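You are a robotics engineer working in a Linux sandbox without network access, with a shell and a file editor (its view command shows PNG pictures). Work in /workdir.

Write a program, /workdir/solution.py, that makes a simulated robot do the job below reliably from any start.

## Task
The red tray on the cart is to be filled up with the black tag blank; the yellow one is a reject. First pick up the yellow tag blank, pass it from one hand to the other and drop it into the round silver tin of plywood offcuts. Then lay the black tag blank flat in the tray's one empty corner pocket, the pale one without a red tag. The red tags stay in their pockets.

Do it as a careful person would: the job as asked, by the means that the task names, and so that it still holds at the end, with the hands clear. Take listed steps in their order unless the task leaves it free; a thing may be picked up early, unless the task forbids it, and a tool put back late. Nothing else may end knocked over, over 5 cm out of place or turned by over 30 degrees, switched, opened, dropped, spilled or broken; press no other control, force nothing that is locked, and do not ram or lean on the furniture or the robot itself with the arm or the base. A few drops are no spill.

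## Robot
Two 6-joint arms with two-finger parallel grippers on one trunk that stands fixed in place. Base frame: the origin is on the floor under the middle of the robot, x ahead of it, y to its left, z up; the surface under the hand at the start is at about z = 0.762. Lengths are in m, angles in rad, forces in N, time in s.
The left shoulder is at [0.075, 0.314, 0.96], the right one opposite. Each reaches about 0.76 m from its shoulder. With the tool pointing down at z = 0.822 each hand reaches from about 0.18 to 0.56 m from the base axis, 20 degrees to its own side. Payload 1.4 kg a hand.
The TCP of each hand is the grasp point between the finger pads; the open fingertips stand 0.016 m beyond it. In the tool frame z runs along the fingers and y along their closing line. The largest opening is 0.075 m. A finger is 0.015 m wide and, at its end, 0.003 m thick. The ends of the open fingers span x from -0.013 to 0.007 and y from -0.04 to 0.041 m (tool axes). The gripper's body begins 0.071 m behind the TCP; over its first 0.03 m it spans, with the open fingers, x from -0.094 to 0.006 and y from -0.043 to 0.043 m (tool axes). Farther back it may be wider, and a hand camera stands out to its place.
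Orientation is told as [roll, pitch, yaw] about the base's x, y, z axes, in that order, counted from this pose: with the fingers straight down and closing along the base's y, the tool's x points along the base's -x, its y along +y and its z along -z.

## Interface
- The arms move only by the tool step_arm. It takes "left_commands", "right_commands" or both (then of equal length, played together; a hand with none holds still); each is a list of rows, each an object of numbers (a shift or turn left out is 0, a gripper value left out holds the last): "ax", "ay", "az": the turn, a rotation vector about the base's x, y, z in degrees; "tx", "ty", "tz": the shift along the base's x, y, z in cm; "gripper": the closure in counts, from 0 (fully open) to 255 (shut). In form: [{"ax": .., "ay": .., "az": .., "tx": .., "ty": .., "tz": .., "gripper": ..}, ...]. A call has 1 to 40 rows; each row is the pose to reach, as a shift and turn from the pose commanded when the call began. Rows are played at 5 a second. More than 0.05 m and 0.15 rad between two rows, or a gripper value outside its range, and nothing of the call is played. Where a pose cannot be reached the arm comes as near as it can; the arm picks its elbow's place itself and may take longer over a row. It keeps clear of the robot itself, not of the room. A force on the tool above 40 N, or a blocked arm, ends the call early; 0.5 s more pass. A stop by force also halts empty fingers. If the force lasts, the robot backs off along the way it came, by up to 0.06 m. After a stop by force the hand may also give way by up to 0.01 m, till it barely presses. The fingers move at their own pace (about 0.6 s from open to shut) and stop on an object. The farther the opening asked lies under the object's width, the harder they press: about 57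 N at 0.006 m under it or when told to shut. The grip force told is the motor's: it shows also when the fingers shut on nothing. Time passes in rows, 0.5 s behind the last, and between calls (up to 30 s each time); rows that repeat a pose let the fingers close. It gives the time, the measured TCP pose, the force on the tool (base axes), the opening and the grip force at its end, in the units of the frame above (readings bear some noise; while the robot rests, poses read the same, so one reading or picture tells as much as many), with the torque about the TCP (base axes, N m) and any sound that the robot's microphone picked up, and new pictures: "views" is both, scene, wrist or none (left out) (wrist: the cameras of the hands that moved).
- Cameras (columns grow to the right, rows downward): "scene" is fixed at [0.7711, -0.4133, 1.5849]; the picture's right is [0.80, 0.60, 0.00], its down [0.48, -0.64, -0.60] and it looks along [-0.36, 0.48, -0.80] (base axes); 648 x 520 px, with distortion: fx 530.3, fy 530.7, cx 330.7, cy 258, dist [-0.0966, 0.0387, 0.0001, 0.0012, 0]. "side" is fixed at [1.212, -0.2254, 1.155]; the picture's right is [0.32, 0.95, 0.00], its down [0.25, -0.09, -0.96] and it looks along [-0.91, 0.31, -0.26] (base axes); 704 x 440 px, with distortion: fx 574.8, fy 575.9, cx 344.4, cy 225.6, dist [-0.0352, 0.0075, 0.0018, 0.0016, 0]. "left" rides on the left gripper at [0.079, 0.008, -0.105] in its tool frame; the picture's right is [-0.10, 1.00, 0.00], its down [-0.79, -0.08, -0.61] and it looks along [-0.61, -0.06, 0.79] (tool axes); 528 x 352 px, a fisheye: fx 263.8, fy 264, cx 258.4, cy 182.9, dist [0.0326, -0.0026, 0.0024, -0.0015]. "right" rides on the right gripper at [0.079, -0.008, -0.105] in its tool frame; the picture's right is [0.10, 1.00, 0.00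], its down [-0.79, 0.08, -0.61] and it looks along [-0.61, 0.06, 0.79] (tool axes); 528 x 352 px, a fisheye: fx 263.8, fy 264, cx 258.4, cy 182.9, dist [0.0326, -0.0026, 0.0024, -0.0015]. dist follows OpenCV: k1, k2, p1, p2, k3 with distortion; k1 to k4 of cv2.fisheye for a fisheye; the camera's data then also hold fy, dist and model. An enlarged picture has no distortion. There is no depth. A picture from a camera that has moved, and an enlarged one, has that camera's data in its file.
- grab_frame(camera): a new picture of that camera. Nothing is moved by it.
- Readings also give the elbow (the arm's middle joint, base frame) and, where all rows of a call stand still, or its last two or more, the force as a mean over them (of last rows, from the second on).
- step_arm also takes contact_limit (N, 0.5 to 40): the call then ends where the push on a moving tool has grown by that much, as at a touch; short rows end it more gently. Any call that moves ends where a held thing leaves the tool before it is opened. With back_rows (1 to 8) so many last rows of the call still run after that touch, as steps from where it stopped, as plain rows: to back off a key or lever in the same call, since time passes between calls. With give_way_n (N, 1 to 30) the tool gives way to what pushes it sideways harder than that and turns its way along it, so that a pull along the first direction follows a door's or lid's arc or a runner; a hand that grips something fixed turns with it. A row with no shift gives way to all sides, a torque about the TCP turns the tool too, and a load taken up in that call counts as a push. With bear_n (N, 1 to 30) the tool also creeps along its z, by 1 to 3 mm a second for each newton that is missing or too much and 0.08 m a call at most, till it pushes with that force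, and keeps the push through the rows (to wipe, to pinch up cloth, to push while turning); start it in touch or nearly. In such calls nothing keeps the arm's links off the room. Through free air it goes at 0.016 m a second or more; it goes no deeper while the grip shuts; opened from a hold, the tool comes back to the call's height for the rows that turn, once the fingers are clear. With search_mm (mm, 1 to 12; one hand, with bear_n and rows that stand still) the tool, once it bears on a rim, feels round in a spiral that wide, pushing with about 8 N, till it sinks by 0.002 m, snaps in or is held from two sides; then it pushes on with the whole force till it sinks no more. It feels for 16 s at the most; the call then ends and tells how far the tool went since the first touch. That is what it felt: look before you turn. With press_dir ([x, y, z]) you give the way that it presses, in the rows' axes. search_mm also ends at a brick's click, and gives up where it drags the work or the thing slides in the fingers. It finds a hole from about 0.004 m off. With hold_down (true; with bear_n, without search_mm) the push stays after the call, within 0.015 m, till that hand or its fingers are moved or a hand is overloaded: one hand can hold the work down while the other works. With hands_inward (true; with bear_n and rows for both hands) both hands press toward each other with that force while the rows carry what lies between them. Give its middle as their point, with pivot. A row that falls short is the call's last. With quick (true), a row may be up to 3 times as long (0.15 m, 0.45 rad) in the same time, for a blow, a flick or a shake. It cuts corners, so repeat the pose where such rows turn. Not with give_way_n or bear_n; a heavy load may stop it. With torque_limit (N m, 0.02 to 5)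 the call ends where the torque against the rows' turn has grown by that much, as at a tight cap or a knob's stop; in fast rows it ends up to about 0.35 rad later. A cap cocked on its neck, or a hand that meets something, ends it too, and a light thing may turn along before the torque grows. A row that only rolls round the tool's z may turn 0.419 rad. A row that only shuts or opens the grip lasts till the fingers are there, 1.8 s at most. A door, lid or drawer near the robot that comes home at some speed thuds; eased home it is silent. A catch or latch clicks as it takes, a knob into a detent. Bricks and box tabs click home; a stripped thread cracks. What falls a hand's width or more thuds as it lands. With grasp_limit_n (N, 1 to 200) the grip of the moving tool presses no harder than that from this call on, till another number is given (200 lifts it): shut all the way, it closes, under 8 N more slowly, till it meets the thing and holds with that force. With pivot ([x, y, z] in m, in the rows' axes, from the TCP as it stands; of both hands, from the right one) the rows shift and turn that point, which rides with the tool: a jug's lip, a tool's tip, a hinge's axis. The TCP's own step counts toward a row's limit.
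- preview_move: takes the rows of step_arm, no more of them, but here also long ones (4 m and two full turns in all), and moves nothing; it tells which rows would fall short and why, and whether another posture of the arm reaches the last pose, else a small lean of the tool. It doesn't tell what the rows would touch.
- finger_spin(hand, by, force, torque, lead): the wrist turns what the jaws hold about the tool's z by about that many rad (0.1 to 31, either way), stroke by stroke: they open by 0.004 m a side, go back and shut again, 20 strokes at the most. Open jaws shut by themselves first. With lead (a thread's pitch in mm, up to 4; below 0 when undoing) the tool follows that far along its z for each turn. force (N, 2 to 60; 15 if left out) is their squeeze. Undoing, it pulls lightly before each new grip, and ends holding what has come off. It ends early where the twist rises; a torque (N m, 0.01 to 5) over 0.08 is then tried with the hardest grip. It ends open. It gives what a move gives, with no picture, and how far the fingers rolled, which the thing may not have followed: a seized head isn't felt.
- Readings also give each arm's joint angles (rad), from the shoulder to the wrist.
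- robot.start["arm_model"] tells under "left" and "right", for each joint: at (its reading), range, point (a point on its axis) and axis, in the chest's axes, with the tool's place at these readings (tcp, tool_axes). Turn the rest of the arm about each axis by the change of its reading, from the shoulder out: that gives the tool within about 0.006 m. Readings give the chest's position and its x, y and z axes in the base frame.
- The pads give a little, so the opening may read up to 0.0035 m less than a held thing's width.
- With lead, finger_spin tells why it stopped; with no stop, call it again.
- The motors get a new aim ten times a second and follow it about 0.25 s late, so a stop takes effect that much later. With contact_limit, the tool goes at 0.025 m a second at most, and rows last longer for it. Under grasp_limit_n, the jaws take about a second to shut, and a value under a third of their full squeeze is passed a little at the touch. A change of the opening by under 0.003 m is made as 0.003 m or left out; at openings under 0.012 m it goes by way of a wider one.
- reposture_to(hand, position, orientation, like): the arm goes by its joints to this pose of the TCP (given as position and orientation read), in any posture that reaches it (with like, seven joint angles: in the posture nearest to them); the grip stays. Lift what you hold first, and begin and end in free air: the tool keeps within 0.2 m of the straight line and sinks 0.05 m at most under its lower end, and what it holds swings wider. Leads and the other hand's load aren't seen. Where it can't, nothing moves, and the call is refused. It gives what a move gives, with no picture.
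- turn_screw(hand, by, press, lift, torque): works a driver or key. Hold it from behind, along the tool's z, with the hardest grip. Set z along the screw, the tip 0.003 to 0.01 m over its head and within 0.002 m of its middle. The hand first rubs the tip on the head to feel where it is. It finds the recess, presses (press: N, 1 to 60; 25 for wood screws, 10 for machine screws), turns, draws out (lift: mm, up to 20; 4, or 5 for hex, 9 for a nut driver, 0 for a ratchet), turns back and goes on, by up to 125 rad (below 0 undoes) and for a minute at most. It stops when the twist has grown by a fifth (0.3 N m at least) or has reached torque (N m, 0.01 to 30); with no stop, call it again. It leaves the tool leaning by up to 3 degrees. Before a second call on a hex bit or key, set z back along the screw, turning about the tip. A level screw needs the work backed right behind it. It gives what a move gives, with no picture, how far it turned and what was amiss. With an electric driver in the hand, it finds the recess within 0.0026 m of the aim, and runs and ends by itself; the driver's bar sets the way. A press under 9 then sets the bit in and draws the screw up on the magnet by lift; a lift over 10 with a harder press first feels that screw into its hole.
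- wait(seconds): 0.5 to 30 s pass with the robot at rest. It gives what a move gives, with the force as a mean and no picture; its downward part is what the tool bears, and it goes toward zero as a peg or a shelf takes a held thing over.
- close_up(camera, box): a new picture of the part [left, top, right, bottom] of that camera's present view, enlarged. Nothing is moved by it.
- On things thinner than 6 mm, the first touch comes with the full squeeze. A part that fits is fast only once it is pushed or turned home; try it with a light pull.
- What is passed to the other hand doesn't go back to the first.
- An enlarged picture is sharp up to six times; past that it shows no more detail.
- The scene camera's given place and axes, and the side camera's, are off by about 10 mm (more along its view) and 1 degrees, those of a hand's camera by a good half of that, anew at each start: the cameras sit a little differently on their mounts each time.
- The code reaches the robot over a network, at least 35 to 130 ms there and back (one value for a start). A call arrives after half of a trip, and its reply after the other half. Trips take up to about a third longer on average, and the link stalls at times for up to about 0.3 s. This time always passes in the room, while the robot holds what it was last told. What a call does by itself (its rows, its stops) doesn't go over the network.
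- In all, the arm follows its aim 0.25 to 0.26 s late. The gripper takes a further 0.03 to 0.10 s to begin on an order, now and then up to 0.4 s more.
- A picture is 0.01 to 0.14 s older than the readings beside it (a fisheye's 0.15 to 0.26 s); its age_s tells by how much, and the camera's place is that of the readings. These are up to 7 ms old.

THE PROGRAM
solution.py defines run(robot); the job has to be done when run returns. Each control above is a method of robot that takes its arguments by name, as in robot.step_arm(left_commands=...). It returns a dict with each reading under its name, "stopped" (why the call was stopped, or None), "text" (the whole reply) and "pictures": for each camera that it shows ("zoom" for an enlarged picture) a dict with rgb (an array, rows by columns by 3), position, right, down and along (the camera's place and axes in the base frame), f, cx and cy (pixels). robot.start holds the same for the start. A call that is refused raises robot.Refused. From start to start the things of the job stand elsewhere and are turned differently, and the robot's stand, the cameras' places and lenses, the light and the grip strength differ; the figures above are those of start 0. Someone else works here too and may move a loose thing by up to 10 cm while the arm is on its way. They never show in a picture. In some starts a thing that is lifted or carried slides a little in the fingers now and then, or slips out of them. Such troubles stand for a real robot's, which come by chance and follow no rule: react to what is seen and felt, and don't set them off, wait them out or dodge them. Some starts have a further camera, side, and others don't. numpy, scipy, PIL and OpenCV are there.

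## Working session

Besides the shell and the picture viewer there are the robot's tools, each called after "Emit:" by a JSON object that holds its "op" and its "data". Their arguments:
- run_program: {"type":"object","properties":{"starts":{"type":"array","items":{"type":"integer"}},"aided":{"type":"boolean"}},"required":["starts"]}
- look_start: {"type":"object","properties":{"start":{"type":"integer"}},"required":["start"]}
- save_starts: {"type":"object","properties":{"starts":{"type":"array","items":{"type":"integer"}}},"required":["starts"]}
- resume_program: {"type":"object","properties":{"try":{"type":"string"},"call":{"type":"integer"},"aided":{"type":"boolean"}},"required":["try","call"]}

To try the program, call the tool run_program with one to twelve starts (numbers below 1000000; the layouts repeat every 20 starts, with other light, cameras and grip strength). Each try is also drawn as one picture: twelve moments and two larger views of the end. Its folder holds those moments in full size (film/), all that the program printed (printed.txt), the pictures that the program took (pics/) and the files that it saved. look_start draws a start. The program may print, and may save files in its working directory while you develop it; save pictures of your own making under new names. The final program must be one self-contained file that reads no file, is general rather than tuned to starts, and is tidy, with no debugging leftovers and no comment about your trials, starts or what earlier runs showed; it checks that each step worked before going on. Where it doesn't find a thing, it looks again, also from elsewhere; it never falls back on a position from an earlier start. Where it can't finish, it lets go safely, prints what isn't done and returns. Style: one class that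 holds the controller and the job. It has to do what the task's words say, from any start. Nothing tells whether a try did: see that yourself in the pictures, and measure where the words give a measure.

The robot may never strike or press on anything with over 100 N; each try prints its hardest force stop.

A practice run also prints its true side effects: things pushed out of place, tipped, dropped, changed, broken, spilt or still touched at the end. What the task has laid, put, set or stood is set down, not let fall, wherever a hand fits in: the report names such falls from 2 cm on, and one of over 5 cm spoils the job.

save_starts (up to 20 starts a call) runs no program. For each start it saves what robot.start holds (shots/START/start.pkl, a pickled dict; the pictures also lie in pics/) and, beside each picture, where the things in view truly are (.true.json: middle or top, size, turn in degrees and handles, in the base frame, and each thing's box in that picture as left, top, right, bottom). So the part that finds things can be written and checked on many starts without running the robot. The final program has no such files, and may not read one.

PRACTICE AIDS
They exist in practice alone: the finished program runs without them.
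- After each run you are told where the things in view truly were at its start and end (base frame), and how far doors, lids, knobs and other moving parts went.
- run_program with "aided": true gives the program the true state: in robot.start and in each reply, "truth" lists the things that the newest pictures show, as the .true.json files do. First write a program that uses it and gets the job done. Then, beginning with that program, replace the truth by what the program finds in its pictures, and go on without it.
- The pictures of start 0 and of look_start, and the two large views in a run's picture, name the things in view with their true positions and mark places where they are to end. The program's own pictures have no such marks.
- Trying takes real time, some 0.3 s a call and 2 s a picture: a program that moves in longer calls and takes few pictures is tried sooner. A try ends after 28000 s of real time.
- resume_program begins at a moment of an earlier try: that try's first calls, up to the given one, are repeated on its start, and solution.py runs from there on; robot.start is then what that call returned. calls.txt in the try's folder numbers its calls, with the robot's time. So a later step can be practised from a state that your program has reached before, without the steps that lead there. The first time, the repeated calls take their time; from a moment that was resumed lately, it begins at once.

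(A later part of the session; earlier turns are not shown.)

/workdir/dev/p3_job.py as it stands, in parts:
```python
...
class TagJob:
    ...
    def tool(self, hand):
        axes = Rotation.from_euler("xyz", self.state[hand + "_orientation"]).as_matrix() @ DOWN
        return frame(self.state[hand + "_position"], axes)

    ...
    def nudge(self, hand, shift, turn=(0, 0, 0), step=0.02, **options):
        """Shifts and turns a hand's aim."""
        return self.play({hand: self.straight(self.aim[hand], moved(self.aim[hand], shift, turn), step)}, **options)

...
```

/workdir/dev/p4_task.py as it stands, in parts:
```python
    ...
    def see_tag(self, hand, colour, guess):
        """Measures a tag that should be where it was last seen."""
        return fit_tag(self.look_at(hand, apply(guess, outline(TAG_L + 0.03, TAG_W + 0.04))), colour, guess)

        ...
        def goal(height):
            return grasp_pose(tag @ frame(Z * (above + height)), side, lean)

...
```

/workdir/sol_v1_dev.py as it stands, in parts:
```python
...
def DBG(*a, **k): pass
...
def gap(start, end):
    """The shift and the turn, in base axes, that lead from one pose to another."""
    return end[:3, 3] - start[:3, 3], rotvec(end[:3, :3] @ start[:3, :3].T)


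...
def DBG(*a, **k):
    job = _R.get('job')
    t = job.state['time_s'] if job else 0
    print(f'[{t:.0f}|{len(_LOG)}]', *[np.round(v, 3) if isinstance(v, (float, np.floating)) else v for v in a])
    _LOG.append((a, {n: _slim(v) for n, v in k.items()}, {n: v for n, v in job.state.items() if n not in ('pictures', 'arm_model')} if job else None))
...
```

```bash
cd /workdir/dev; head -c 29000 p4_task.py
```

```text
    # ------------------------------------------------------------ finding things

    def outlooks(self, hands):
        """Views of the cart from ever more places: the fixed cameras, then these hands' cameras."""
        for camera in ("scene", "side"):
            if camera in self.lenses:
                yield self.look(camera)
        for y in (0.33, 0.14, 0.48):
            for hand in hands:
                self.rise(hand)
                self.travel(**{hand: frame((0.36, y * SIDE[hand], 0.98), rot(-Y * 0.3) @ DOWN)})
                view = self.look(hand)
                self.park(hand)
                yield view

    def tray_sightings(self, hands):
        for view in self.outlooks(hands):
            tray = spot_tray(view, lying(0.5, 0, TOP + TRAY_T), (0.4, 0.8), np.radians(np.arange(0, 180, 3)))
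            if tray is not None:
                yield view, tray

    def tin_sightings(self, hands):
        for view in self.outlooks(hands):
            tin = spot_tin(view, (0.47, 0, TOP + TIN_H), (0.25, 0.7))
            DBG("tin sighting", None if tin is None else tin[:3, 3] * 1000)
            if tin is not None:
                self.tin = tin
                yield tin

    def tag_sightings(self, colour, hands):
        """Rough poses of a tag. Along with the black one, the tray's is brought up to date."""
        if colour == "yellow":
            searches = ((view, lying(0.47, 0, TOP), (0.3, 0.8)) for view in self.outlooks(hands))
        else:
            searches = ((view, tray, (0.3, 0.26)) for view, tray in self.tray_sightings(hands))
        for view, surface, half in searches:
            tag = spot_tag(view, colour, surface @ frame(Z * TAG_T), half)
            DBG("sighting", colour, None if tag is None else tag[:3, 3] * 1000, view=view, tag=tag)
            if tag is not None:
                if colour == "black":
                    self.tray = same_way(surface, self.tray)
                yield tag

    def see_tag(self, hand, colour, guess):
        """Measures a tag that should be where it was last seen."""
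        return fit_tag(self.look_at(hand, apply(guess, outline(TAG_L + 0.03, TAG_W + 0.04))), colour, guess)

    def seek_tag(self, hand, colour, guess):
        """Measures a tag that may lie a hand's width from the guess. Returns the picture, too."""
        view = self.look_at(hand, apply(guess, outline(0.24, 0.24)))
        rough = [spot_tag(view, colour, moved(guess, Z * up), 0.18) for up in (0, -0.02, 0.02)]
        rough = [same_way(tag, guess) for tag in rough if tag is not None]
        DBG("  seek", len(rough), view=view, tag=rough[0] if rough else None)
        return view, fit_tag(view, colour, *rough)

    def see_tin(self, hand, guess):
        """Measures the tin, first where it should be and then round about. Returns the picture, too."""
        view = self.look_at(hand, apply(guess, outline(0.22, 0.22)))
        tin = fit_tin(view, guess)
        if tin is None:
            rough = [spot_tin(view, guess[:3, 3] + Z * up, 0.14) for up in np.arange(-0.042, 0.043, 0.014)]
            tin = fit_tin(view, *[frame(pose[:3, 3], guess[:3, :3]) for pose in rough if pose is not None])
        return view, tin

    def see_tray(self, hand, guess, tag):
        """Measures the tray round the black tag."""
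        view = self.look_at(hand, apply(tag, outline(0.15, 0.14)))
        self.hide(view, apply(tag, outline(TAG_L + 0.004, TAG_W + 0.003)))
        return fit_tray(view, guess, 0.014)

    def see_both(self, hand, tray, tag):
        """Measures the tray and the black tag that lies on it; None for both if either is missed."""
        tag = self.see_tag(hand, "black", tag)
        tray = None if tag is None else self.see_tray(hand, tray, tag)
        return (None, None) if tray is None else (tray, tag)

    def pocket(self, tray, like):
        """The pose of the empty pocket's mouth, pointing the way that is nearer to a tag's."""
        return same_way(tray @ frame((*self.corner, 0)), like)

    def prepare(self):
        """Gets an overview, and calibrates both hand cameras over a part of the cart that is bright."""
        self.park(*HANDS)
        for view, tray in self.tray_sightings(HANDS):
            pale = np.array([paleness(view, tray, corner) for corner in CORNERS])
            DBG("tray sighting", tray[:3, 3] * 1000, np.degrees(heading(tray)), pale, view=view, tray=tray)
            if pale.max() > 0.5 and np.sort(pale)[-2] < 0.4 * pale.max():
                self.tray, self.corner = tray, CORNERS[pale.argmax()]
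                break
        else:
            raise Trouble("the tray's empty pocket was not found")
        if next(self.tin_sightings(HANDS), None) is None:
            raise Trouble("the tin was not found")
        for hand in HANDS:
            spots = [np.array((x, y * SIDE[hand], 0.95)) for y in (0.32, 0.2, 0.44, 0.1) for x in (0.38, 0.33)]
            spots.sort(key=lambda spot: np.linalg.norm((spot + 0.1 * X - self.tin[:3, 3])[:2]) < 0.18)
            for spot in spots:
                self.travel(**{hand: frame(spot, DOWN)})
                if self.calibrate(hand):
                    break
            else:
                raise Trouble(f"the {hand} camera does not show the fingertips clearly")
            self.park(hand)

    # ------------------------------------------------------------ picking a tag up

    def crowding(self, pose):
        """How far the gripper, at this pose, would reach into the space round the tin."""
        points = apply(inv(self.tin) @ pose, np.vstack(hand_parts(0.03) + hand_parts(0.06)))
        return max(0, np.minimum(TIN_R + 0.015 - np.hypot(*points.T[:2]), 0.01 - points[:, 2]).max())

    def choose_grasp(self, hands, *places):
        """The hand, side and lean that reach a tag at all these places most easily, or None."""
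        options = []
        for hand in hands:
            for side in (1, -1):
                for lean in LEANS:
                    poses = [moved(grasp_pose(place, side, lean), Z * up) for place in places for up in (0, 0.045)]
                    room = self.room(hand, *poses)
                    crowding = max(map(self.crowding, poses))
                    if room > 0.03:
                        options.append((abs(lean) + 3 * max(0, 0.15 - room) - 0.05 * room + 20 * crowding, hand, side, lean))
                    if room > 0.15 and crowding == 0:
                        break
        return min(options)[1:] if options else None

    def approach(self, colour, hands):
        """Brings one of these hands over a tag.

        Returns the grasp, the tag's pose as that hand sees it and, for the black tag, the tray's.
        """
        for tag in self.tag_sightings(colour, hands):
            tray, hand = self.tray if colour == "black" else None, None
            for _ in range(5):
                places = [tag] if tray is None else [tag, self.pocket(tray, tag)]
                grasp = self.choose_grasp([hand], *places) if hand else None
                grasp = grasp or self.choose_grasp(hands, *places)
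                DBG("grasp", grasp)
                if grasp is None:
                    break
                pose = grasp_pose(tag, *grasp[1:])
                shift, turn = gap(self.tool(grasp[0]), pose)
                if hand == grasp[0] and np.linalg.norm(turn) < 0.35 and np.linalg.norm(shift) < 0.17:
                    return grasp, tag, tray
                if hand not in (None, grasp[0]):
                    self.park(hand)
                hand, guess = grasp[0], tag
                self.hover(hand, pose, 0.1)
                view, tag = self.seek_tag(hand, colour, guess)
                if tag is not None and tray is not None:
                    self.hide(view, apply(tag, outline(TAG_L + 0.006, TAG_W + 0.004)))
                    stayed = np.linalg.norm(gap(guess, tag)[0][:2]) < 0.06
                    tray = fit_tray(view, tag @ inv(guess) @ tray, 0.021) if stayed else None
                    tag = None if tray is None else tag
                if tag is None:
                    break
            if hand is not None:
                self.park(hand)
        raise Trouble(f"the {colour} tag blank was not found within reach")

    def touch_down(self, colour, tag, grasp, opening, above=0.0):
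        """Sets the fingertips down beside a tag, or on it, measuring it anew at each stage. Returns its pose."""
        hand, side, lean = grasp

        def goal(height):
            return grasp_pose(tag @ frame(Z * (above + height)), side, lean)

        for height in (0.045, 0.016, 0.004):
            if height > 0.01 and self.tool(hand)[2, 3] < goal(height)[2, 3] - 0.005:
                continue
            if height < 0.01:
                self.grip(hand, opening, 2)
            tag = self.advance(hand, goal(height), tag, 0.0012 + 0.05 * height)
            tag = None if tag is None else self.see_tag(hand, colour, tag)
            if tag is None:
                return None
        stalled = 0.0
        for _ in range(8):
            shift, turn = gap(self.tool(hand), goal(0))
            DBG("down", shift * 1000, np.degrees(turn), stalled * 1000, self.state[hand + "_wrist_force"])
            if np.linalg.norm(shift[:2]) > 0.005:
                return None
            if shift[2] > -0.0001 or stalled > 0.004:
                break
            before = self.tool(hand)[2, 3]
            self.nudge(hand, shift - Z * 0.0015, step=0.004)
            stalled = stalled + 0.0015 - shift[2] if before - self.tool(hand)[2, 3] < 0.0005 else 0.0
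            tag = self.see_tag(hand, colour, tag)
            if tag is None:
                return None
        return tag

    def holds_edges(self, hand):
        return abs(self.opening(hand) - TAG_W + 0.001) < 0.004

    def holds_faces(self, hand):
        return 0.001 < self.opening(hand) < 2 * TAG_T

    def in_hand(self, hand, colour, held, trusted=True):
        """Looks how a tag sits between the fingers, for it may have slid; None if it is not there."""
        if not self.holds_edges(hand):
            return None
        guess = self.tool(hand) @ held
        view = self.look_at(hand, apply(guess, outline(TAG_L + 0.03, TAG_W + 0.04)))
        if trusted and fit_tag(view, colour, guess, fixed=True) is not None:
            return held
        tag = fit_tag(view, colour, *[guess @ frame(X * shift, rot(Y * tilt))
                                      for shift in (0, -0.01, 0.01) for tilt in (0, -0.25, 0.25, -0.5, 0.5)])
        return None if tag is None else inv(self.tool(hand)) @ tag

    def lift(self, colour, tag, grasp):
        """Grips a lying tag and lifts it a little. Returns its pose in the tool and where it lay, or None."""
        hand = grasp[0]
        tag = self.touch_down(colour, tag, grasp, 0.058)
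        if tag is not None:
            self.nudge(hand, Z * 0.001)
            self.grip(hand, 0, 6)
            held = self.in_hand(hand, colour, inv(self.tool(hand)) @ tag, False)
            DBG("gripped", self.opening(hand), self.state[hand + "_wrist_force"])
            if held is not None:
                self.reach(hand, moved(self.tool(hand), Z * CARRY), step=0.008)
                held = self.in_hand(hand, colour, held, False)
            if held is not None and np.linalg.norm((self.tool(hand) @ held)[:3, 3] - tag[:3, 3]) > 0.4 * CARRY:
                return held, tag
        self.let_go(hand)
        return None

    def let_go(self, hand):
        """Sets down what a hand may hold, opens it and parks it."""
        if self.holds_edges(hand) or self.holds_faces(hand):
            self.nudge(hand, Z * (TOP - 0.02 - self.tool(hand)[2, 3]), step=0.01, contact_limit=8)
        self.grip(hand, min(OPENING, self.opening(hand) + 0.012), 3)
        self.rise(hand)
        self.grip(hand, OPENING, 2)
        self.park(hand)

    # ------------------------------------------------------------ the yellow tag

    def choose_meeting(self, giver, taker, held):
        """Where the tag is passed: its free end rises towards the taker, low over the cart, away from the tin."""
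        options, base = [], self.chain[taker]["point"][0]
        for x in (0.44, 0.4):
            for y in np.arange(-0.15, 0.21, 0.05):
                for swing in (0, -0.3, 0.3):
                    tag = lying(x, y, 0.88, np.arctan2(base[1] - y, base[0] - x) + swing) @ frame(axes=rot(-Y * 0.75))
                    room = self.room(giver, tag @ inv(held))
                    for side in (1, -1) if room > 0 else ():
                        both = min(room, self.room(taker, *(pinch_pose(tag, side, away) for away in (0, 1.3))))
                        crowding = max(0, 0.2 - np.linalg.norm(gap(tag, self.tin)[0][:2]))
                        if both > 0.05:
                            options.append((min(both, 0.3) - 5 * crowding + x - 0.2 * abs(y), len(options), tag, side))
        if not options:
            raise Trouble("the hands cannot meet")
        return max(options)[2:]

    def pinch(self, taker, tag, side):
        """Closes in on the tag that the other hand holds, and pinches its faces. Tells whether it has it."""
        self.travel(**{taker: pinch_pose(tag, side, 1.3)})
        places = []
        for away in (1.0, 1.0, 0.5):
            if not self.reach(taker, pinch_pose(tag, side, away)):
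                return False
            view = self.look_at(taker, apply(tag, outline(0.13, 0.13)))
            tag = fit_tag(view, "yellow", tag, *spot_held(view, tag))
            if tag is None:
                return False
            places.append(tag[:3, 3])
            DBG("pinch view", away, tag[:3, 3] * 1000, np.degrees(rotvec(tag[:3, :3])))
        tag = moved(tag, np.clip(places[-1] - places[-2], -0.008, 0.008))
        level = pinch_pose(tag @ frame(X * 0.035), side)
        if not (self.reach(taker, level) and self.reach(taker, pinch_pose(tag, side), 0.002, step=0.012)):
            return False
        DBG("in", view=self.look_at(taker, apply(tag, outline(0.1, 0.1))), tag=tag)
        DBG("before", self.tool(taker)[:3, 3] * 1000)
        self.grip(taker, 0, 6)
        DBG("pinched", self.opening(taker), self.tool(taker)[:3, 3] * 1000)
        return self.holds_faces(taker)

    def hand_over(self, giver, taker, held):
        """Passes the yellow tag. Returns its pose in the taker's tool, or None if it was lost before that."""
        held = same_way(held, np.eye(4))
        meeting, side = self.choose_meeting(giver, taker, held)
        DBG("meeting", meeting[:3, 3], np.degrees(heading(meeting)), side)
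        self.rise(giver, 0.87)
        for _ in range(3):
            if self.holds_edges(giver):
                self.travel(**{giver: meeting @ inv(held)})
            held = self.in_hand(giver, "yellow", held)
            if held is None:
                self.let_go(giver)
                return None
            self.grip(taker, 0.045, 1)
            passed = self.pinch(taker, self.tool(giver) @ held, side)
            leaver = giver if passed else taker
            self.grip(leaver, OPENING if passed else 0.045)
            self.nudge(leaver, -0.06 * self.tool(leaver)[:3, 2])
            self.park(leaver)
            self.grip(leaver, OPENING, 1)
            if passed:
                return inv(pinch_pose(np.eye(4), side))
        raise Trouble("the yellow tag blank could not be passed to the other hand")

    def drop_pose(self, hand, held, tin):
        """The tool pose that lets the tag go low in the middle of the tin, with its yellow face upwards."""
        outward = (tin[:3, 3] - self.chain[hand]["point"][0])[:2]
        best, options = 0.15 if self.holds_edges(hand) else 0.5, []
        for lean in (best, best - 0.2, best + 0.2):
            for roll in (np.pi / 2, -np.pi / 2):
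                axes = rot(Z * np.arctan2(outward[1], outward[0])) @ rot(-Y * lean) @ rot(Z * roll) @ DOWN
                corners = apply(frame(axes=axes) @ held, outline(TAG_L, TAG_W))
                depth = min(TIN_H - 0.02 + corners[:, 2].min(), 0.0)
                pose = tin @ frame((*-corners.mean(0)[:2], -depth), axes)
                joints, room = self.inverse(hand, pose)
                if min(room, self.room(hand, moved(pose, Z * 0.07))) > 0.05:
                    cost = abs(lean - best) + 0.2 * abs(joints[5] - self.joints(hand)[5]) + ((axes @ held[:3, :3])[2, 2] < 0)
                    options.append((cost, len(options), pose))
        if not options:
            raise Trouble("the tin is out of reach")
        return min(options)[2]

    def drop_in_tin(self, hand, held):
        """Lowers the tag into the tin and lets it go. Tells whether it was in the hand till then."""
        def holding():
            return self.holds_faces(hand) or self.holds_edges(hand)

        self.rise(hand, 0.93)
        for tin in itertools.chain([self.tin], self.tin_sightings([hand])):
            self.hover(hand, self.drop_pose(hand, held, tin), 0.12)
            tin = self.see_tin(hand, tin)[1]
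            for height in (0.07, 0.035, 0.0):
                if tin is not None and holding():
                    tin = self.advance(hand, moved(self.drop_pose(hand, held, tin), tin[:3, 2] * height), tin, 0.004)
                    tin = None if tin is None else self.see_tin(hand, tin)[1]
            if not holding():
                return False
            if tin is not None and np.linalg.norm(gap(self.tool(hand), self.drop_pose(hand, held, tin))[0]) < 0.012:
                DBG("release", gap(self.tool(hand), self.drop_pose(hand, held, tin))[0] * 1000, self.state[hand + "_wrist_force"])
                self.grip(hand, self.opening(hand) + (0.012 if self.holds_edges(hand) else 0.025))
                DBG("released", self.state[hand + "_wrist_force"], self.see_tin(hand, tin)[1] is None)
                return True
            self.rise(hand, 0.96)
            self.park(hand)
        raise Trouble("the tin was not found")

    def yellow_in_tin(self, hand, held):
        """Looks into the tin from above, and parks the hand."""
        self.rise(hand, 0.94)
        self.grip(hand, OPENING, 1)
        self.hover(hand, self.drop_pose(hand, held, self.tin), 0.13)
        view, tin = self.see_tin(hand, self.tin)
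        self.park(hand)
        if tin is None:
            return False
        rgb, seen, grid = plan_view(view, tin @ frame(-Z * (TIN_H - 0.01)), 0.05, 0.001)
        area = np.sum(seen * is_yellow(rgb) * (np.linalg.norm(grid, axis=-1) < 0.05)) * 1e-6
        DBG("yellow area", area / (TAG_L * TAG_W))
        return area > 0.3 * TAG_L * TAG_W

    def reject_yellow(self):
        """Picks the yellow tag up, passes it on and drops it into the tin. Once passed, it stays with that hand."""
        taker = None
        for _ in range(8):
            grasp, tag, _ = self.approach("yellow", [taker] if taker else HANDS)
            lifted = self.lift("yellow", tag, grasp)
            if lifted is None:
                continue
            held = lifted[0]
            if taker is None:
                other = HANDS[1 - HANDS.index(grasp[0])]
                held = self.hand_over(grasp[0], other, held)
                if held is None:
                    continue
                taker = other
            released = self.drop_in_tin(taker, held)
            if self.yellow_in_tin(taker, held) or released:
                return
        raise Trouble("the yellow tag blank kept slipping")

    # ------------------------------------------------------------ the black tag

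    def carry_to_pocket(self, hand, tray, held):
        """Steers the held tag, low over the tray, to just above the pocket. Returns the tray's pose, or None."""
        tips = [(x, y * TAG_W / 2, TIP_Z) for x in (TIP_BACK, TIP_FRONT) for y in (-1, 1)]
        for step in range(16):
            held = self.in_hand(hand, "black", held)
            if held is None:
                return None
            tag = self.tool(hand) @ held
            tray = self.see_tray(hand, tray, tag)
            if tray is None:
                return None
            pocket = self.pocket(tray, tag)
            low = max(TAG_T, TIP_PLAY - apply(inv(held), tips)[:, 2].min()) + 0.001
            wanted = 0.0008 - 0.0001 * max(0, step - 8)

            def ready():
                margin, heights = seating(pocket, self.tool(hand) @ held)
                DBG("   fine", (inv(pocket) @ self.tool(hand) @ held)[:3, 3] * 1000, np.degrees(rotvec((inv(pocket) @ self.tool(hand) @ held)[:3, :3])), margin * 1000, low * 1000, self.state[hand + "_wrist_force"])
                return margin > wanted and heights.mean() < low + 0.0015

            if ready():
                break
            margin = seating(pocket, tag)[0]
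            if margin < -0.004:
                shift, turn = gap(tag, pocket @ frame(Z * (low + (0.004 if margin > -0.04 else CARRY))))
                share = min(1, 0.045 / np.linalg.norm(shift), 0.4 / np.linalg.norm(turn))
                tray = self.advance(hand, moved(tag, shift * share, turn * share) @ inv(held), tray, 0.002)
                if tray is None:
                    return None
                continue
            for _ in range(6):
                shift, turn = gap(self.tool(hand), pocket @ frame(Z * low) @ inv(held))
                if not self.nudge(hand, 0.7 * shift, 0.7 * turn) or ready():
                    break
        return tray

    def draw_in(self, grasp, tray, tag):
        """Sets the fingertips on a tag that rests on the pocket's edge, and slides it home."""
        hand = grasp[0]
        seen = self.touch_down("black", tag, grasp, 0.02, TAG_T)
        if seen is None:
            return
        tray, tag = seen @ inv(tag) @ tray, seen
        for _ in range(10):
            tray, tag = self.see_both(hand, tray, tag)
            if tray is None or self.seated(tray, tag):
                return
            shift, turn = gap(tag, self.pocket(tray, tag))
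            self.nudge(hand, shift * (1, 1, 0) * min(1.5, 0.005 / np.linalg.norm(shift)), turn * Z, 0.004)

    def seated(self, tray, tag):
        margin, heights = seating(self.pocket(tray, tag), tag)
        DBG("seating", (inv(self.pocket(tray, tag)) @ tag)[:3, 3] * 1000, margin * 1000, heights * 1000)
        return margin > -0.0008 and heights.max() < 0.002

    def fill_tray(self):
        """Lays the black tag into the empty pocket, and looks that it lies flat in there."""
        for _ in range(8):
            grasp, tag, tray = self.approach("black", HANDS)
            hand = grasp[0]
            if seating(self.pocket(tray, tag), tag)[0] < -0.012:
                lifted = self.lift("black", tag, grasp)
                if lifted is None:
                    continue
                held, lay = lifted
                tray = self.carry_to_pocket(hand, lay @ inv(tag) @ tray, held)
                if tray is None:
                    self.let_go(hand)
                    continue
                tag = self.pocket(tray, self.tool(hand) @ held)
                self.grip(hand, 0.054, 3)
            for _ in range(3):
                shown = self.advance(hand, grasp_pose(tag @ frame(Z * 0.025), *grasp[1:]), tray)
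                if shown is None:
                    break
                self.grip(hand, OPENING, 2)
                tray, tag = self.see_both(hand, shown, shown @ inv(tray) @ tag)
                if tray is None or seating(self.pocket(tray, tag), tag)[0] < -0.015:
                    break
                if self.seated(tray, tag):
                    self.park(hand)
                    return
                self.draw_in(grasp, tray, tag)
            self.let_go(hand)
        raise Trouble("the black tag blank would not go into the pocket")

    def run(self):
        undone = ["the yellow tag blank is not in the tin", "the black tag blank is not in its pocket"]
        try:
            self.prepare()
            for step in (self.reject_yellow, self.fill_tray):
                step()
                undone.pop(0)
            print("Done: the yellow tag blank is in the tin, and the black one lies in the tray's corner pocket.")
        except (Trouble, self.robot.Refused) as why:
            print(f"Not done: {' and '.join(undone)} ({why}).")
            for hand in HANDS:
                with contextlib.suppress(Trouble, self.robot.Refused):
                    self.let_go(hand)


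def run(robot):
    TagJob(robot).run()
```

```bash
cd /workdir/dev; cat build.sh dbg.py sm.sh d.sh show.py lg.py off.py; ls ../runs; nproc
```

```text
#!/bin/bash
# build.sh exp -> p1+p3+exp+dbg ; build.sh -> p1+p3+p4+dbg
cd /workdir/dev
if [ "$1" = "" ]; then cat p1_geom.py p3_job.py p4_task.py dbg.py > ../solution.py; else cat p1_geom.py p3_job.py "$@" dbg.py > ../solution.py; fi
python3 -m py_compile ../solution.py


# ---- development trailer
import pickle as _pk, sys as _sys
np.set_printoptions(precision=2, suppress=True, linewidth=200)
_LOG = []
_R = {}
def _slim(o):
    if isinstance(o, dict) and 'rgb' in o:
        return {k: (np.clip(v, 0, 255).astype(np.uint8) if k in ('rgb', 'free') else v) for k, v in o.items()}
    if isinstance(o, (tuple, list)): return [_slim(v) for v in o]
    return o
def DBG(*a, **k):
    job = _R.get('job')
    t = job.state['time_s'] if job else 0
    print(f'[{t:.0f}|{len(_LOG)}]', *[np.round(v, 3) if isinstance(v, (float, np.floating)) else v for v in a])
    _LOG.append((a, {n: _slim(v) for n, v in k.items()}, {n: v for n, v in job.state.items() if n not in ('pictures', 'arm_model')} if job else None))
_init = TagJob.__init__
def _i2(self, robot):
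    _init(self, robot); _R['job'] = self
TagJob.__init__ = _i2
_run = run
def run(robot):
    import io, contextlib, traceback
    with open('dbg.txt', 'w') as f, contextlib.redirect_stdout(f):
        try: _run(robot)
        except Exception: traceback.print_exc(file=f)
        finally:
            j = _R['job']; _pk.dump((_LOG, j.mount_error, j.mount, j.gains), open('log.pkl', 'wb'))
    print(''.join(open('dbg.txt').readlines()[-2:])[-400:])
#!/bin/bash
# summary of runs: sm.sh 013
for d in /workdir/runs/$1_start*; do echo "== $(basename $d) fine:$(grep -c ' fine ' $d/dbg.txt) $(tail -1 $d/dbg.txt | cut -c1-130)"; grep -E "False|STOPPED|None|seating|Error|File|sighting (yellow|black)|grasp" $d/dbg.txt | grep -v released | sed 's/  */ /g; s/\[ /[/g; s/np.float64//g' | awk '{k=$0; sub(/^[^ ]* /,"",k); if(k!=p) print; p=k}' | cut -c1-${2:-140}; done
#!/bin/bash
cat /workdir/runs/$1/dbg.txt | sed 's/  */ /g; s/\[ /[/g; s/np.float64//g; s/array//g' | cut -c1-${2:-200}
import sys,pickle
from p1_geom import *
def img(v,k):
    im=v['rgb'][:,:,::-1].copy()
    if 'free' in v:
        c,_=cv2.findContours((v['free']==0).astype(np.uint8),cv2.RETR_LIST,cv2.CHAIN_APPROX_SIMPLE);cv2.drawContours(im,c,-1,(255,128,0),1)
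    def dots(P,col):
        for u in project(v,P):
            if np.abs(u).max()<3000: cv2.circle(im,tuple(int(x*16) for x in u),10,col,-1,cv2.LINE_AA,4)
    if k.get('tag') is not None: dots(apply(k['tag'],TAG_EDGES[0][::4]),(255,0,255))
    if k.get('tray') is not None: dots(apply(k['tray'],TRAY_EDGES[0][::2]),(0,255,0))
    if k.get('points') is not None: dots(np.array(k['points']),(0,255,255))
    for p in k.get('pixels',[]):
        if p is not None: cv2.circle(im,tuple(int(x*16) for x in p),24,(0,255,0),-1,cv2.LINE_AA,4)
    return im
def tile(ims,w=3,size=528):
    ims=[cv2.resize(i,None,fx=size/max(i.shape),fy=size/max(i.shape),interpolation=cv2.INTER_AREA) for i in ims]
    ims=[np.pad(i,((0,size-i.shape[0]),(0,size-i.shape[1]),(0,0))) for i in ims]
    w=min(w,len(ims))
    while len(ims)%w: ims.append(ims[0]*0)
    return np.vstack([np.hstack(ims[i:i+w]) for i in range(0,len(ims),w)])
if __name__=='__main__':
    ims=[];size=528;w=3
    for a in sys.argv[1:]:
        if a.startswith('s='): size=int(a[2:]);w=1600//size;continue
        run,idx=a.split(':');L=pickle.load(open(f'/workdir/runs/{run}/log.pkl','rb'))[0]
        for i in idx.split(','):
            _,k,_=L[int(i)]
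            for v in ([k['view']] if 'view' in k else k['views']):
                im=img(v,k);cv2.putText(im,f'{run[4:]}:{i}',(5,20),0,0.6,(0,255,255),2);ims.append(im)
    cv2.imwrite('/workdir/dev/v.png',tile(ims,w,size))
from p1_geom import *
import pickle,show,p1_geom
np.set_printoptions(precision=2,suppress=True,linewidth=200)
p1_geom.DBG=lambda *a,**k:print(*a)
def load(run): return pickle.load(open(f'/workdir/runs/{run}/log.pkl','rb'))[0]
def V(e):
    v=dict(e[1]['view']);v['rgb']=v['rgb'].astype(np.float32);v['free']=v['free'].astype(np.float32);return v
def im(v,**k): return show.img(dict(v,rgb=v['rgb'].clip(0,255).astype(np.uint8)),k)
def out(ims,size=528): cv2.imwrite('/workdir/dev/v.png',show.tile(ims,1600//size,size))
def hide(view, points):
    pixels = project(view, points)
    hull = cv2.convexHull(pixels[pixels[:, 0] > -1e4].clip(-5000, 5000).astype(np.int32))
    cv2.fillConvexPoly(view["free"], hull, 0); cv2.polylines(view["free"], [hull], True, 0, 2 + int(view["f"] / 150))
def G(a,b): return np.r_[gap(a,b)[0]*1000,np.degrees(gap(a,b)[1])]
import sys,pickle,types,numpy as np
src=''.join(open('/workdir/dev/'+f).read() for f in ('p1_geom.py','p3_job.py','p4_task.py'))
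exec(src)
import t1
np.set_printoptions(precision=2,suppress=True,linewidth=200)
def job(s):
    j=TagJob(types.SimpleNamespace(start=pickle.load(open(f'/workdir/shots/{s}/start.pkl','rb'))));T=t1.things(s)
    j.tin=frame(np.add(T['offcut tin']['centre'],Z*.035));P=lambda n:lying(*T[n]['centre'][:2],T[n]['centre'][2]+.0015,np.radians(T[n]['yaw']))
    return j,P('yellow tag blank'),P('black tag blank'),lying(*T['red tray corner pocket']['top'][:2],.769,-np.pi/2)
002_start1
003_start3
004_start5
004_start6
005_start1
005_start13
006_start1
006_start19
007_start7
008_start7
009_start1
010_start1
011_start1
012_start1
012_start6
013_start0
013_start19
013_start7
2
```

```bash
cd /workdir/dev; python3 - <<'E'
s=open('p4_task.py').read()
old=s[s.index("        stalled = 0.0\n        for _ in range(8):"):s.index("    def holds_edges")]
new='''        stalled = 0.0
        for _ in range(10):
            shift, turn = gap(self.tool(hand), goal(0))
            along, across = np.abs(shift @ tag[:3, :2])
            DBG("down", shift * 1000, np.degrees(turn), stalled * 1000, self.state[hand + "_wrist_force"])
            if along > 0.01 or across > 0.0055:
                return None
            if shift[2] > -0.0001 or stalled > 0.004 - 3 * shift[2]:
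                break
            before = self.tool(hand)[2, 3]
            sideways = shift * (1, 1, 0) * (max(along, across) > 0.002)
            self.nudge(hand, sideways + Z * (shift[2] - 0.0015), turn * (np.linalg.norm(turn) > 0.02), 0.004)
            stalled = stalled + 0.0015 - shift[2] if before - self.tool(hand)[2, 3] < 0.0005 else 0.0
            tag = self.see_tag(hand, colour, tag)
            if tag is None:
                return None
        return tag

'''
open('p4_task.py','w').write(s.replace(old,new))
E
./build.sh
```

```text
(no output)
```

Emit:
{"op": "run_program", "data": {"starts": [2,4,5,8,9,17]}}

```text
start 2: the program ran to its end; ended at 158 s after 144 calls; force stops 0; side effects: none; picture: runs/014_start2/film.png
truly, at the start (base frame, m): yellow tag blank middle [0.279, 0.326, 0.764], turned 104.0 degrees; offcut tin middle [0.454, -0.374, 0.797], turned 9.0 degrees; black tag blank middle [0.4, -0.026, 0.771], turned -90.0 degrees; red tray corner pocket top [0.376, -0.15, 0.766], turned -90.0 degrees; red tag blank middle [0.377, 0.098, 0.768], turned -90.0 degrees; red tag blank middle [0.377, 0.015, 0.768], turned -90.0 degrees; red tag blank middle [0.376, -0.067, 0.768], turned -90.0 degrees; red tag blank middle [0.431, -0.15, 0.768], turned -90.0 degrees; red tag blank middle [0.432, 0.098, 0.768], turned -90.0 degrees; red tag blank middle [0.432, 0.015, 0.768], turned -90.0 degrees; red tag blank middle [0.431, -0.067, 0.768], turned -90.0 degrees; plywood offcut middle [0.424, -0.359, 0.769], turned -117.0 degrees; red tag blank middle [0.508, -0.15, 0.768], turned -90.0 degrees; plywood offcut middle [0.459, -0.34, 0.769], turned 171.0 degrees; red tray middle [0.47, -0.026, 0.765], turned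 -90.0 degrees; red tag blank middle [0.509, 0.098, 0.768], turned -90.0 degrees
truly, at the end (base frame, m): yellow tag blank middle [0.445, -0.365, 0.774], turned 170.0 degrees; offcut tin middle [0.454, -0.374, 0.797], turned 9.0 degrees; black tag blank middle [0.377, -0.151, 0.768], turned -90.0 degrees; red tray corner pocket top [0.376, -0.15, 0.766], turned -90.0 degrees; plywood offcut middle [0.43, -0.398, 0.769], turned -45.0 degrees; plywood offcut middle [0.459, -0.34, 0.769], turned 171.0 degrees; plywood offcut middle [0.471, -0.407, 0.769], turned 24.0 degrees; plywood offcut middle [0.494, -0.369, 0.769], turned 83.0 degrees; red tag blank middle [0.431, -0.15, 0.768], turned -90.0 degrees; red tag blank middle [0.377, 0.098, 0.768], turned -90.0 degrees; red tag blank middle [0.432, 0.098, 0.768], turned -90.0 degrees; red tag blank middle [0.508, -0.15, 0.768], turned -90.0 degrees; red tag blank middle [0.376, -0.067, 0.768], turned -90.0 degrees; red tag blank middle [0.431, -0.067, 0.768], turned -90.0 degrees; red tag blank middle [0.509, 0.098, 0.768], turned -90.0 degrees; red tag blank middle [0.563, -0.15, 0.768], turned -90.0 degrees
[151|94] seating [-0.22 -0.48 -0.23] 1.017 [-0.53 -0.41  0.06 -0.06]
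Done: the yellow tag blank is in the tin, and the black one lies in the tray's corner pocket.

start 4: the program ran to its end; ended at 206 s after 180 calls; force stops 0; side effects: none; picture: runs/014_start4/film.png
truly, at the start (base frame, m): yellow tag blank middle [0.386, 0.54, 0.764], turned -147.0 degrees; offcut tin middle [0.412, -0.051, 0.797], turned -57.0 degrees; black tag blank middle [0.45, 0.218, 0.771], turned -90.0 degrees; red tray corner pocket top [0.426, 0.094, 0.766], turned -90.0 degrees; plywood offcut middle [0.43, -0.08, 0.769], turned 33.0 degrees; plywood offcut middle [0.39, -0.077, 0.769], turned -39.0 degrees; plywood offcut middle [0.38, -0.039, 0.769], turned -111.0 degrees; plywood offcut middle [0.414, -0.017, 0.769], turned 177.0 degrees; stop box plug middle [0.284, -0.085, 0.592], turned -90.0 degrees; red tag blank middle [0.427, 0.342, 0.768], turned -90.0 degrees; red tag blank middle [0.482, 0.094, 0.768], turned -90.0 degrees; white plastic block middle [0.76, -0.095, 0.769], turned -82.0 degrees; red tag blank middle [0.481, 0.342, 0.768], turned -90.0 degrees; red tag blank middle [0.559, 0.094, 0.768], turned -90.0 degrees
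truly, at the end (base frame, m): yellow tag blank middle [0.403, -0.058, 0.774], turned -135.0 degrees; offcut tin middle [0.412, -0.051, 0.797], turned -58.0 degrees; black tag blank middle [0.426, 0.095, 0.768], turned -90.0 degrees; red tray corner pocket top [0.427, 0.094, 0.766], turned -90.0 degrees; red tag blank middle [0.427, 0.342, 0.768], turned -90.0 degrees; red tag blank middle [0.428, 0.259, 0.768], turned -90.0 degrees; red tag blank middle [0.482, 0.342, 0.768], turned -90.0 degrees; red tag blank middle [0.48, 0.26, 0.768], turned -90.0 degrees; red tag blank middle [0.427, 0.177, 0.768], turned -90.0 degrees; red tag blank middle [0.481, 0.177, 0.768], turned -90.0 degrees; red tag blank middle [0.559, 0.342, 0.768], turned -90.0 degrees; red tray middle [0.52, 0.218, 0.765], turned -90.0 degrees; red tag blank middle [0.559, 0.259, 0.768], turned -90.0 degrees; plywood offcut middle [0.43, -0.08, 0.769], turned 32.0 degrees; red tag blank middle [0.614, 0.342, 0.768], turned -90.0 degrees; red tag blank middle [0.559, 0.177, 0.768], turned -90.0 degrees
[199|127] seating [ 0.06  0.36 -0.35] 1.028 [-0.42 -0.88 -0.29  0.17]
Done: the yellow tag blank is in the tin, and the black one lies in the tray's corner pocket.

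start 5: the program ran to its end; ended at 158 s after 152 calls; force stops 0; side effects: none; picture: runs/014_start5/film.png
truly, at the start (base frame, m): yellow tag blank middle [0.405, 0.453, 0.764], turned 163.0 degrees; offcut tin middle [0.445, -0.211, 0.797], turned 5.0 degrees; black tag blank middle [0.436, 0.05, 0.771], turned -90.0 degrees; red tray corner pocket top [0.412, -0.074, 0.766], turned -90.0 degrees; red tag blank middle [0.413, 0.174, 0.768], turned -90.0 degrees; red tag blank middle [0.413, 0.091, 0.768], turned -90.0 degrees; red tag blank middle [0.413, 0.009, 0.768], turned -90.0 degrees; red tag blank middle [0.468, 0.174, 0.768], turned -90.0 degrees; red tag blank middle [0.468, 0.091, 0.768], turned -90.0 degrees; plywood offcut middle [0.416, -0.194, 0.769], turned -121.0 degrees; red tag blank middle [0.467, -0.074, 0.768], turned -90.0 degrees; red tag blank middle [0.468, 0.009, 0.768], turned -90.0 degrees; plywood offcut middle [0.419, -0.233, 0.769], turned -49.0 degrees; red tray middle [0.506, 0.05, 0.765], turned -90.0 degrees; red tag blank middle [0.545, 0.174, 0.768], turned -90.0 degrees; plywood offcut middle [0.479, -0.208, 0.769], turned 95.0 degrees
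truly, at the end (base frame, m): yellow tag blank middle [0.432, -0.215, 0.774], turned -162.0 degrees; offcut tin middle [0.445, -0.211, 0.797], turned 5.0 degrees; black tag blank middle [0.413, -0.075, 0.768], turned -90.0 degrees; red tray corner pocket top [0.412, -0.074, 0.766], turned -90.0 degrees; plywood offcut middle [0.459, -0.243, 0.769], turned 20.0 degrees; plywood offcut middle [0.416, -0.194, 0.769], turned -121.0 degrees; red tag blank middle [0.413, 0.174, 0.768], turned -90.0 degrees; plywood offcut middle [0.48, -0.207, 0.769], turned 100.0 degrees; plywood offcut middle [0.453, -0.177, 0.769], turned 169.0 degrees; red tag blank middle [0.468, 0.174, 0.768], turned -90.0 degrees; red tag blank middle [0.413, 0.091, 0.768], turned -90.0 degrees; red tag blank middle [0.545, 0.174, 0.768], turned -90.0 degrees; red tag blank middle [0.467, 0.09, 0.768], turned -90.0 degrees; red tag blank middle [0.467, -0.074, 0.768], turned -90.0 degrees; red tag blank middle [0.6, 0.174, 0.768], turned -90.0 degrees; red tag blank middle [0.545, 0.091, 0.768], turned -90.0 degrees
[152|99] seating [-0.41 -0.83 -0.45] 0.372 [-0.84 -0.61 -0.05 -0.28]
Done: the yellow tag blank is in the tin, and the black one lies in the tray's corner pocket.

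start 8: the program ran to its end; ended at 167 s after 155 calls; force stops 0; side effects: none; picture: runs/014_start8/film.png
truly, at the start (base frame, m): yellow tag blank middle [0.373, 0.5, 0.764], turned -134.0 degrees; offcut tin middle [0.474, -0.267, 0.797], turned -35.0 degrees; black tag blank middle [0.381, 0.1, 0.771], turned -90.0 degrees; red tray corner pocket top [0.357, -0.024, 0.766], turned -90.0 degrees; plywood offcut middle [0.44, -0.268, 0.769], turned -89.0 degrees; plywood offcut middle [0.464, -0.3, 0.769], turned -17.0 degrees; plywood offcut middle [0.463, -0.235, 0.769], turned -161.0 degrees; plywood offcut middle [0.502, -0.286, 0.769], turned 55.0 degrees; plywood offcut middle [0.501, -0.246, 0.769], turned 127.0 degrees; red tag blank middle [0.358, 0.224, 0.768], turned -90.0 degrees; red tag blank middle [0.412, 0.224, 0.768], turned -90.0 degrees; red tag blank middle [0.357, 0.141, 0.768], turned -90.0 degrees; red tag blank middle [0.413, 0.141, 0.768], turned -90.0 degrees; red tag blank middle [0.413, -0.024, 0.768], turned -90.0 degrees; red tag blank middle [0.489, 0.224, 0.768], turned -90.0 degrees; red tag blank middle [0.358, 0.059, 0.768], turned -90.0 degrees
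truly, at the end (base frame, m): yellow tag blank middle [0.463, -0.268, 0.772], turned -166.0 degrees; offcut tin middle [0.474, -0.267, 0.797], turned -35.0 degrees; black tag blank middle [0.358, -0.024, 0.768], turned -90.0 degrees; red tray corner pocket top [0.358, -0.024, 0.766], turned -90.0 degrees; red tag blank middle [0.358, 0.224, 0.768], turned -90.0 degrees; red tag blank middle [0.413, 0.224, 0.768], turned -90.0 degrees; plywood offcut middle [0.463, -0.303, 0.769], turned -22.0 degrees; red tag blank middle [0.359, 0.142, 0.768], turned -90.0 degrees; plywood offcut middle [0.514, -0.286, 0.769], turned 62.0 degrees; red tag blank middle [0.49, 0.224, 0.768], turned -90.0 degrees; red tag blank middle [0.413, 0.141, 0.768], turned -90.0 degrees; plywood offcut middle [0.508, -0.243, 0.769], turned 112.0 degrees; red tag blank middle [0.545, 0.224, 0.768], turned -90.0 degrees; red tag blank middle [0.49, 0.141, 0.768], turned -90.0 degrees; red tray middle [0.451, 0.1, 0.765], turned -90.0 degrees; red tag blank middle [0.359, 0.059, 0.768], turned -90.0 degrees
[161|107] seating [-0.28  0.24  0.79] 1.103 [ 1.93  1.27 -0.35  0.32]
Done: the yellow tag blank is in the tin, and the black one lies in the tray's corner pocket.

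start 9: the program ran to its end; ended at 153 s after 151 calls; force stops 0; side effects: none; picture: runs/014_start9/film.png
truly, at the start (base frame, m): yellow tag blank middle [0.356, 0.395, 0.764], turned -136.0 degrees; offcut tin middle [0.495, -0.175, 0.797], turned 64.0 degrees; black tag blank middle [0.451, 0.1, 0.771], turned -90.0 degrees; red tray corner pocket top [0.427, -0.024, 0.766], turned -90.0 degrees; plywood offcut middle [0.465, -0.191, 0.769], turned -62.0 degrees; plywood offcut middle [0.501, -0.208, 0.769], turned 10.0 degrees; plywood offcut middle [0.47, -0.151, 0.769], turned -134.0 degrees; plywood offcut middle [0.529, -0.18, 0.769], turned 82.0 degrees; plywood offcut middle [0.51, -0.144, 0.769], turned 154.0 degrees; red tag blank middle [0.428, 0.224, 0.768], turned -90.0 degrees; red tag blank middle [0.427, 0.141, 0.768], turned -90.0 degrees; red tag blank middle [0.482, 0.224, 0.768], turned -90.0 degrees; red tag blank middle [0.483, -0.024, 0.768], turned -90.0 degrees; red tag blank middle [0.483, 0.141, 0.768], turned -90.0 degrees; red tag blank middle [0.428, 0.059, 0.768], turned -90.0 degrees; red tag blank middle [0.56, -0.024, 0.768], turned -90.0 degrees
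truly, at the end (base frame, m): yellow tag blank middle [0.489, -0.183, 0.774], turned -151.0 degrees; offcut tin middle [0.495, -0.175, 0.797], turned 64.0 degrees; black tag blank middle [0.427, -0.024, 0.768], turned -90.0 degrees; red tray corner pocket top [0.427, -0.024, 0.766], turned -90.0 degrees; red tag blank middle [0.428, 0.224, 0.768], turned -90.0 degrees; red tag blank middle [0.483, 0.224, 0.768], turned -90.0 degrees; red tag blank middle [0.428, 0.141, 0.768], turned -90.0 degrees; plywood offcut middle [0.504, -0.213, 0.769], turned 12.0 degrees; plywood offcut middle [0.47, -0.152, 0.769], turned -134.0 degrees; red tag blank middle [0.482, 0.141, 0.768], turned -90.0 degrees; red tag blank middle [0.56, 0.224, 0.768], turned -90.0 degrees; plywood offcut middle [0.517, -0.136, 0.769], turned 150.0 degrees; red tag blank middle [0.427, 0.059, 0.768], turned -90.0 degrees; red tag blank middle [0.559, 0.141, 0.768], turned -90.0 degrees; red tray middle [0.521, 0.1, 0.765], turned -90.0 degrees; red tag blank middle [0.615, 0.224, 0.768], turned -90.0 degrees
[147|102] seating [-0.47  0.57 -0.27] 0.906 [-0.21 -0.47 -0.33 -0.08]
Done: the yellow tag blank is in the tin, and the black one lies in the tray's corner pocket.

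start 17: the program ran to its end; ended at 1112 s after 1517 calls; force stops 0; side effects: none; picture: runs/014_start17/film.png
truly, at the start (base frame, m): yellow tag blank middle [0.528, 0.517, 0.764], turned -115.0 degrees; offcut tin middle [0.427, -0.136, 0.797], turned 159.0 degrees; black tag blank middle [0.5, 0.284, 0.771], turned -90.0 degrees; red tray corner pocket top [0.476, 0.16, 0.766], turned -90.0 degrees; plywood offcut middle [0.406, -0.163, 0.769], turned -39.0 degrees; plywood offcut middle [0.446, -0.164, 0.769], turned 33.0 degrees; plywood offcut middle [0.395, -0.124, 0.769], turned -111.0 degrees; plywood offcut middle [0.46, -0.127, 0.769], turned 105.0 degrees; plywood offcut middle [0.429, -0.102, 0.769], turned 177.0 degrees; stop box plug middle [0.334, -0.035, 0.592], turned -90.0 degrees; red tag blank middle [0.477, 0.408, 0.768], turned -90.0 degrees; red tag blank middle [0.476, 0.325, 0.768], turned -90.0 degrees; red tag blank middle [0.531, 0.408, 0.768], turned -90.0 degrees
truly, at the end (base frame, m): yellow tag blank middle [0.415, -0.141, 0.774], turned -147.0 degrees; offcut tin middle [0.427, -0.136, 0.797], turned 159.0 degrees; black tag blank middle [0.475, 0.406, 0.771], turned -90.0 degrees; red tray corner pocket top [0.477, 0.16, 0.766], turned -90.0 degrees; red tag blank middle [0.479, 0.325, 0.768], turned -90.0 degrees; red tag blank middle [0.477, 0.407, 0.768], turned -90.0 degrees; red tag blank middle [0.478, 0.242, 0.768], turned -90.0 degrees; red tag blank middle [0.532, 0.325, 0.768], turned -90.0 degrees; red tag blank middle [0.533, 0.408, 0.768], turned -90.0 degrees; plywood offcut middle [0.446, -0.164, 0.769], turned 33.0 degrees; red tag blank middle [0.532, 0.242, 0.768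], turned -90.0 degrees; red tray middle [0.571, 0.284, 0.765], turned -90.0 degrees; plywood offcut middle [0.464, -0.125, 0.769], turned 118.0 degrees; plywood offcut middle [0.429, -0.101, 0.769], turned 178.0 degrees; red tag blank middle [0.532, 0.16, 0.768], turned -90.0 degrees; red tag blank middle [0.61, 0.325, 0.768], turned -90.0 degrees
[1094|1235] seating [-0.79 -1.06  2.73] 0.425 [2.71 2.81 2.74 2.64]
Not done: the black tag blank is not in its pocket (the black tag blank would not go into the pocket).
```

```bash
cd /workdir/dev; ./d.sh 014_start17 | head -30; ./sm.sh 014 | grep -v "^\[[0-9]\{3,4\}|[0-9]\{3,4\}\]" | head -70; python3 show.py s=700 014_start17:0
```

```text
[4|0] tray sighting [577. 283. 769.] 90.0 [0.07 0.16 0. 0.83]
[4|1] tin sighting None
[4|2] tin sighting [410. -122. 832.]
[11|3] calib left [7.7 3.36 -12.78] -0.374 0.056
[19|4] calib right [-1.44 -4.47 2.68] -0.048 0.124
[20|5] sighting yellow None
[20|6] sighting yellow [508. 554. 765.]
[20|7] grasp ('left', -1, (0.17453292519943295))
[28|8] seek 3
[28|9] tag yellow 236 [45, 73, 45, 73] True [236, 236, 236]
[28|10] grasp ('left', -1, (0.17453292519943295))
[34|11] tag yellow 236 [45, 73, 45, 73] True 
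[36|12] tag yellow 236 [45, 73, 45, 73] True 
[39|13] tag yellow 236 [45, 73, 45, 73] True 
[39|14] down [0.44 -0.47 -4.91] [0.05 0.17 -0.06] 0.0 [-2.4, -0.8, -1.0]
[40|15] tag yellow 236 [45, 73, 45, 73] True 
[40|16] down [-1.56 -1.5 -3.35] [-0.2 0.65 -0.05] 0.0 [-3.2, -0.9, 0.6]
[41|17] tag yellow 236 [45, 73, 45, 73] True 
[41|18] down [-1.15 -1.17 -0.45] [-0.2 0.63 -0.05] 0.0 [8.9, 4.9, 1.1]
[42|19] tag yellow 236 [45, 73, 45, 73] True 
[42|20] down [-1.15 -1.16 -0.45] [-0.22 0.63 -0.06] 1.954 [10.6, 5.2, 1.3]
[43|21] tag yellow 236 [45, 73, 45, 73] True 
[43|22] down [-1.05 -1.11 -0.54] [-0.35 0.87 -0.05] 3.901 [6.8, 4.7, 1.4]
[44|23] tag yellow 236 [45, 73, 45, 73] True 
[44|24] down [-1.08 -1.12 -0.54] [-0.37 0.86 -0.06] 5.941 [2.0, 2.2, 2.0]
[47|25] tag yellow 183 [45, 40, 45, 53] True [183, 183, 183, 183, 135, 81, 183, 183, 134, 135, 78, 183, 183, 134, 75]
[47|26] gripped 0.045 [-6.3, -3.1, -0.1]
[49|27] tag yellow 185 [45, 41, 45, 54] True [184, 185, 184, 132, 139, 85, 185, 184, 134, 140, 78, 185, 184, 134, 66]
[49|28] meeting [0.4 0. 0.88] -121.405 1
[57|29] tag yellow fixed 185 [45, 54, 45, 41] True 
== 014_start17 fine:43 Not done: the black tag blank is not in its pocket (the black tag blank would not go into the pocket).
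[4|1] tin sighting None
[20|5] sighting yellow None
[20|6] sighting yellow [508. 554. 765.]
[20|7] grasp ('left', -1, (0.17453292519943295))
[88|39] tin [422.36 -130.77 851.68] [9.02 11.5 ] 44 120 False
[102|47] tin [420.76 -132.37 851.31] [6.87 6.61] 47 120 False
[110|50] sighting black [505. 287. 772.]
[110|51] grasp ('left', -1, (0.0))
== 014_start2 fine:13 Done: the yellow tag blank is in the tin, and the black one lies in the tray's corner pocket.
[21|4] sighting yellow [290. 310. 765.]
[21|5] grasp ('left', 1, (0.0))
[86|35] tin [446.35 -384.78 837.34] [10.59 4.08] 49 120 False
[99|43] tin [451.96 -372.88 803.99] [4.39 -3.5 ] 62 113 False
[106|46] sighting black [408. -41. 772.]
[106|47] grasp ('right', -1, (0.0))
[151|94] seating [-0.22 -0.48 -0.23] 1.017 [-0.53 -0.41 0.06 -0.06]
== 014_start4 fine:31 Done: the yellow tag blank is in the tin, and the black one lies in the tray's corner pocket.
[20|4] sighting yellow [374. 544. 765.]
[20|5] grasp ('left', -1, (0.0))
[28|9] tag yellow 236 [0, 0, 0, 0] False 
[35|10] sighting yellow [370. 472. 765.]
[35|11] grasp ('left', -1, (0.0))
[90|37] tin [390.05 -30.17 808.92] [-0.29 -0. ] 22 120 False
[95|39] tin [410.68 -54.93 753.57] [4.9 -0.36] 65 93 False
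[109|41] tin [403.49 -40.36 810.95] [-0.66 1.04] 23 120 False
[114|43] tin [411.26 -53.56 748.7 ] [3.06 -2.82] 61 95 False
[114|44] tin [426.14 5.51 704.74] [2.01 -0.3 ] 48 95 False
[146|55] sighting black [436. 225. 772.]
[146|56] grasp ('left', 1, (0.0))
== 014_start5 fine:15 Done: the yellow tag blank is in the tin, and the black one lies in the tray's corner pocket.
[20|5] sighting yellow [422. 450. 765.]
[20|6] grasp ('left', 1, (0.0))
[84|36] tin [453.09 -204.7 819.34] [8.55 -0.03] 57 120 False
[98|44] tin [448.53 -209.09 824.85] [3.97 -1.46] 73 114 False
[104|47] sighting black [454. 46. 772.]
[104|48] grasp ('right', -1, (0.2617993877991494))
[111|52] grasp ('right', -1, (0.17453292519943295))
[152|99] seating [-0.41 -0.83 -0.45] 0.372 [-0.84 -0.61 -0.05 -0.28]
== 014_start8 fine:23 Done: the yellow tag blank is in the tin, and the black one lies in the tray's corner pocket.
[20|4] sighting yellow [354. 526. 765.]
[20|5] grasp ('left', -1, (0.0))
[87|35] tin [481.83 -245.4 787.82] [2.44 -3.82] 30 120 False
[107|45] sighting black [368. 119. 772.]
[107|46] grasp ('left', 1, (0.0))
== 014_start9 fine:21 Done: the yellow tag blank is in the tin, and the black one lies in the tray's corner pocket.
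[19|4] sighting yellow [362. 388. 765.]
[19|5] grasp ('left', -1, (0.0))
[95|44] sighting black [457. 92. 772.]
[95|45] grasp ('left', 1, (0.17453292519943295))
```

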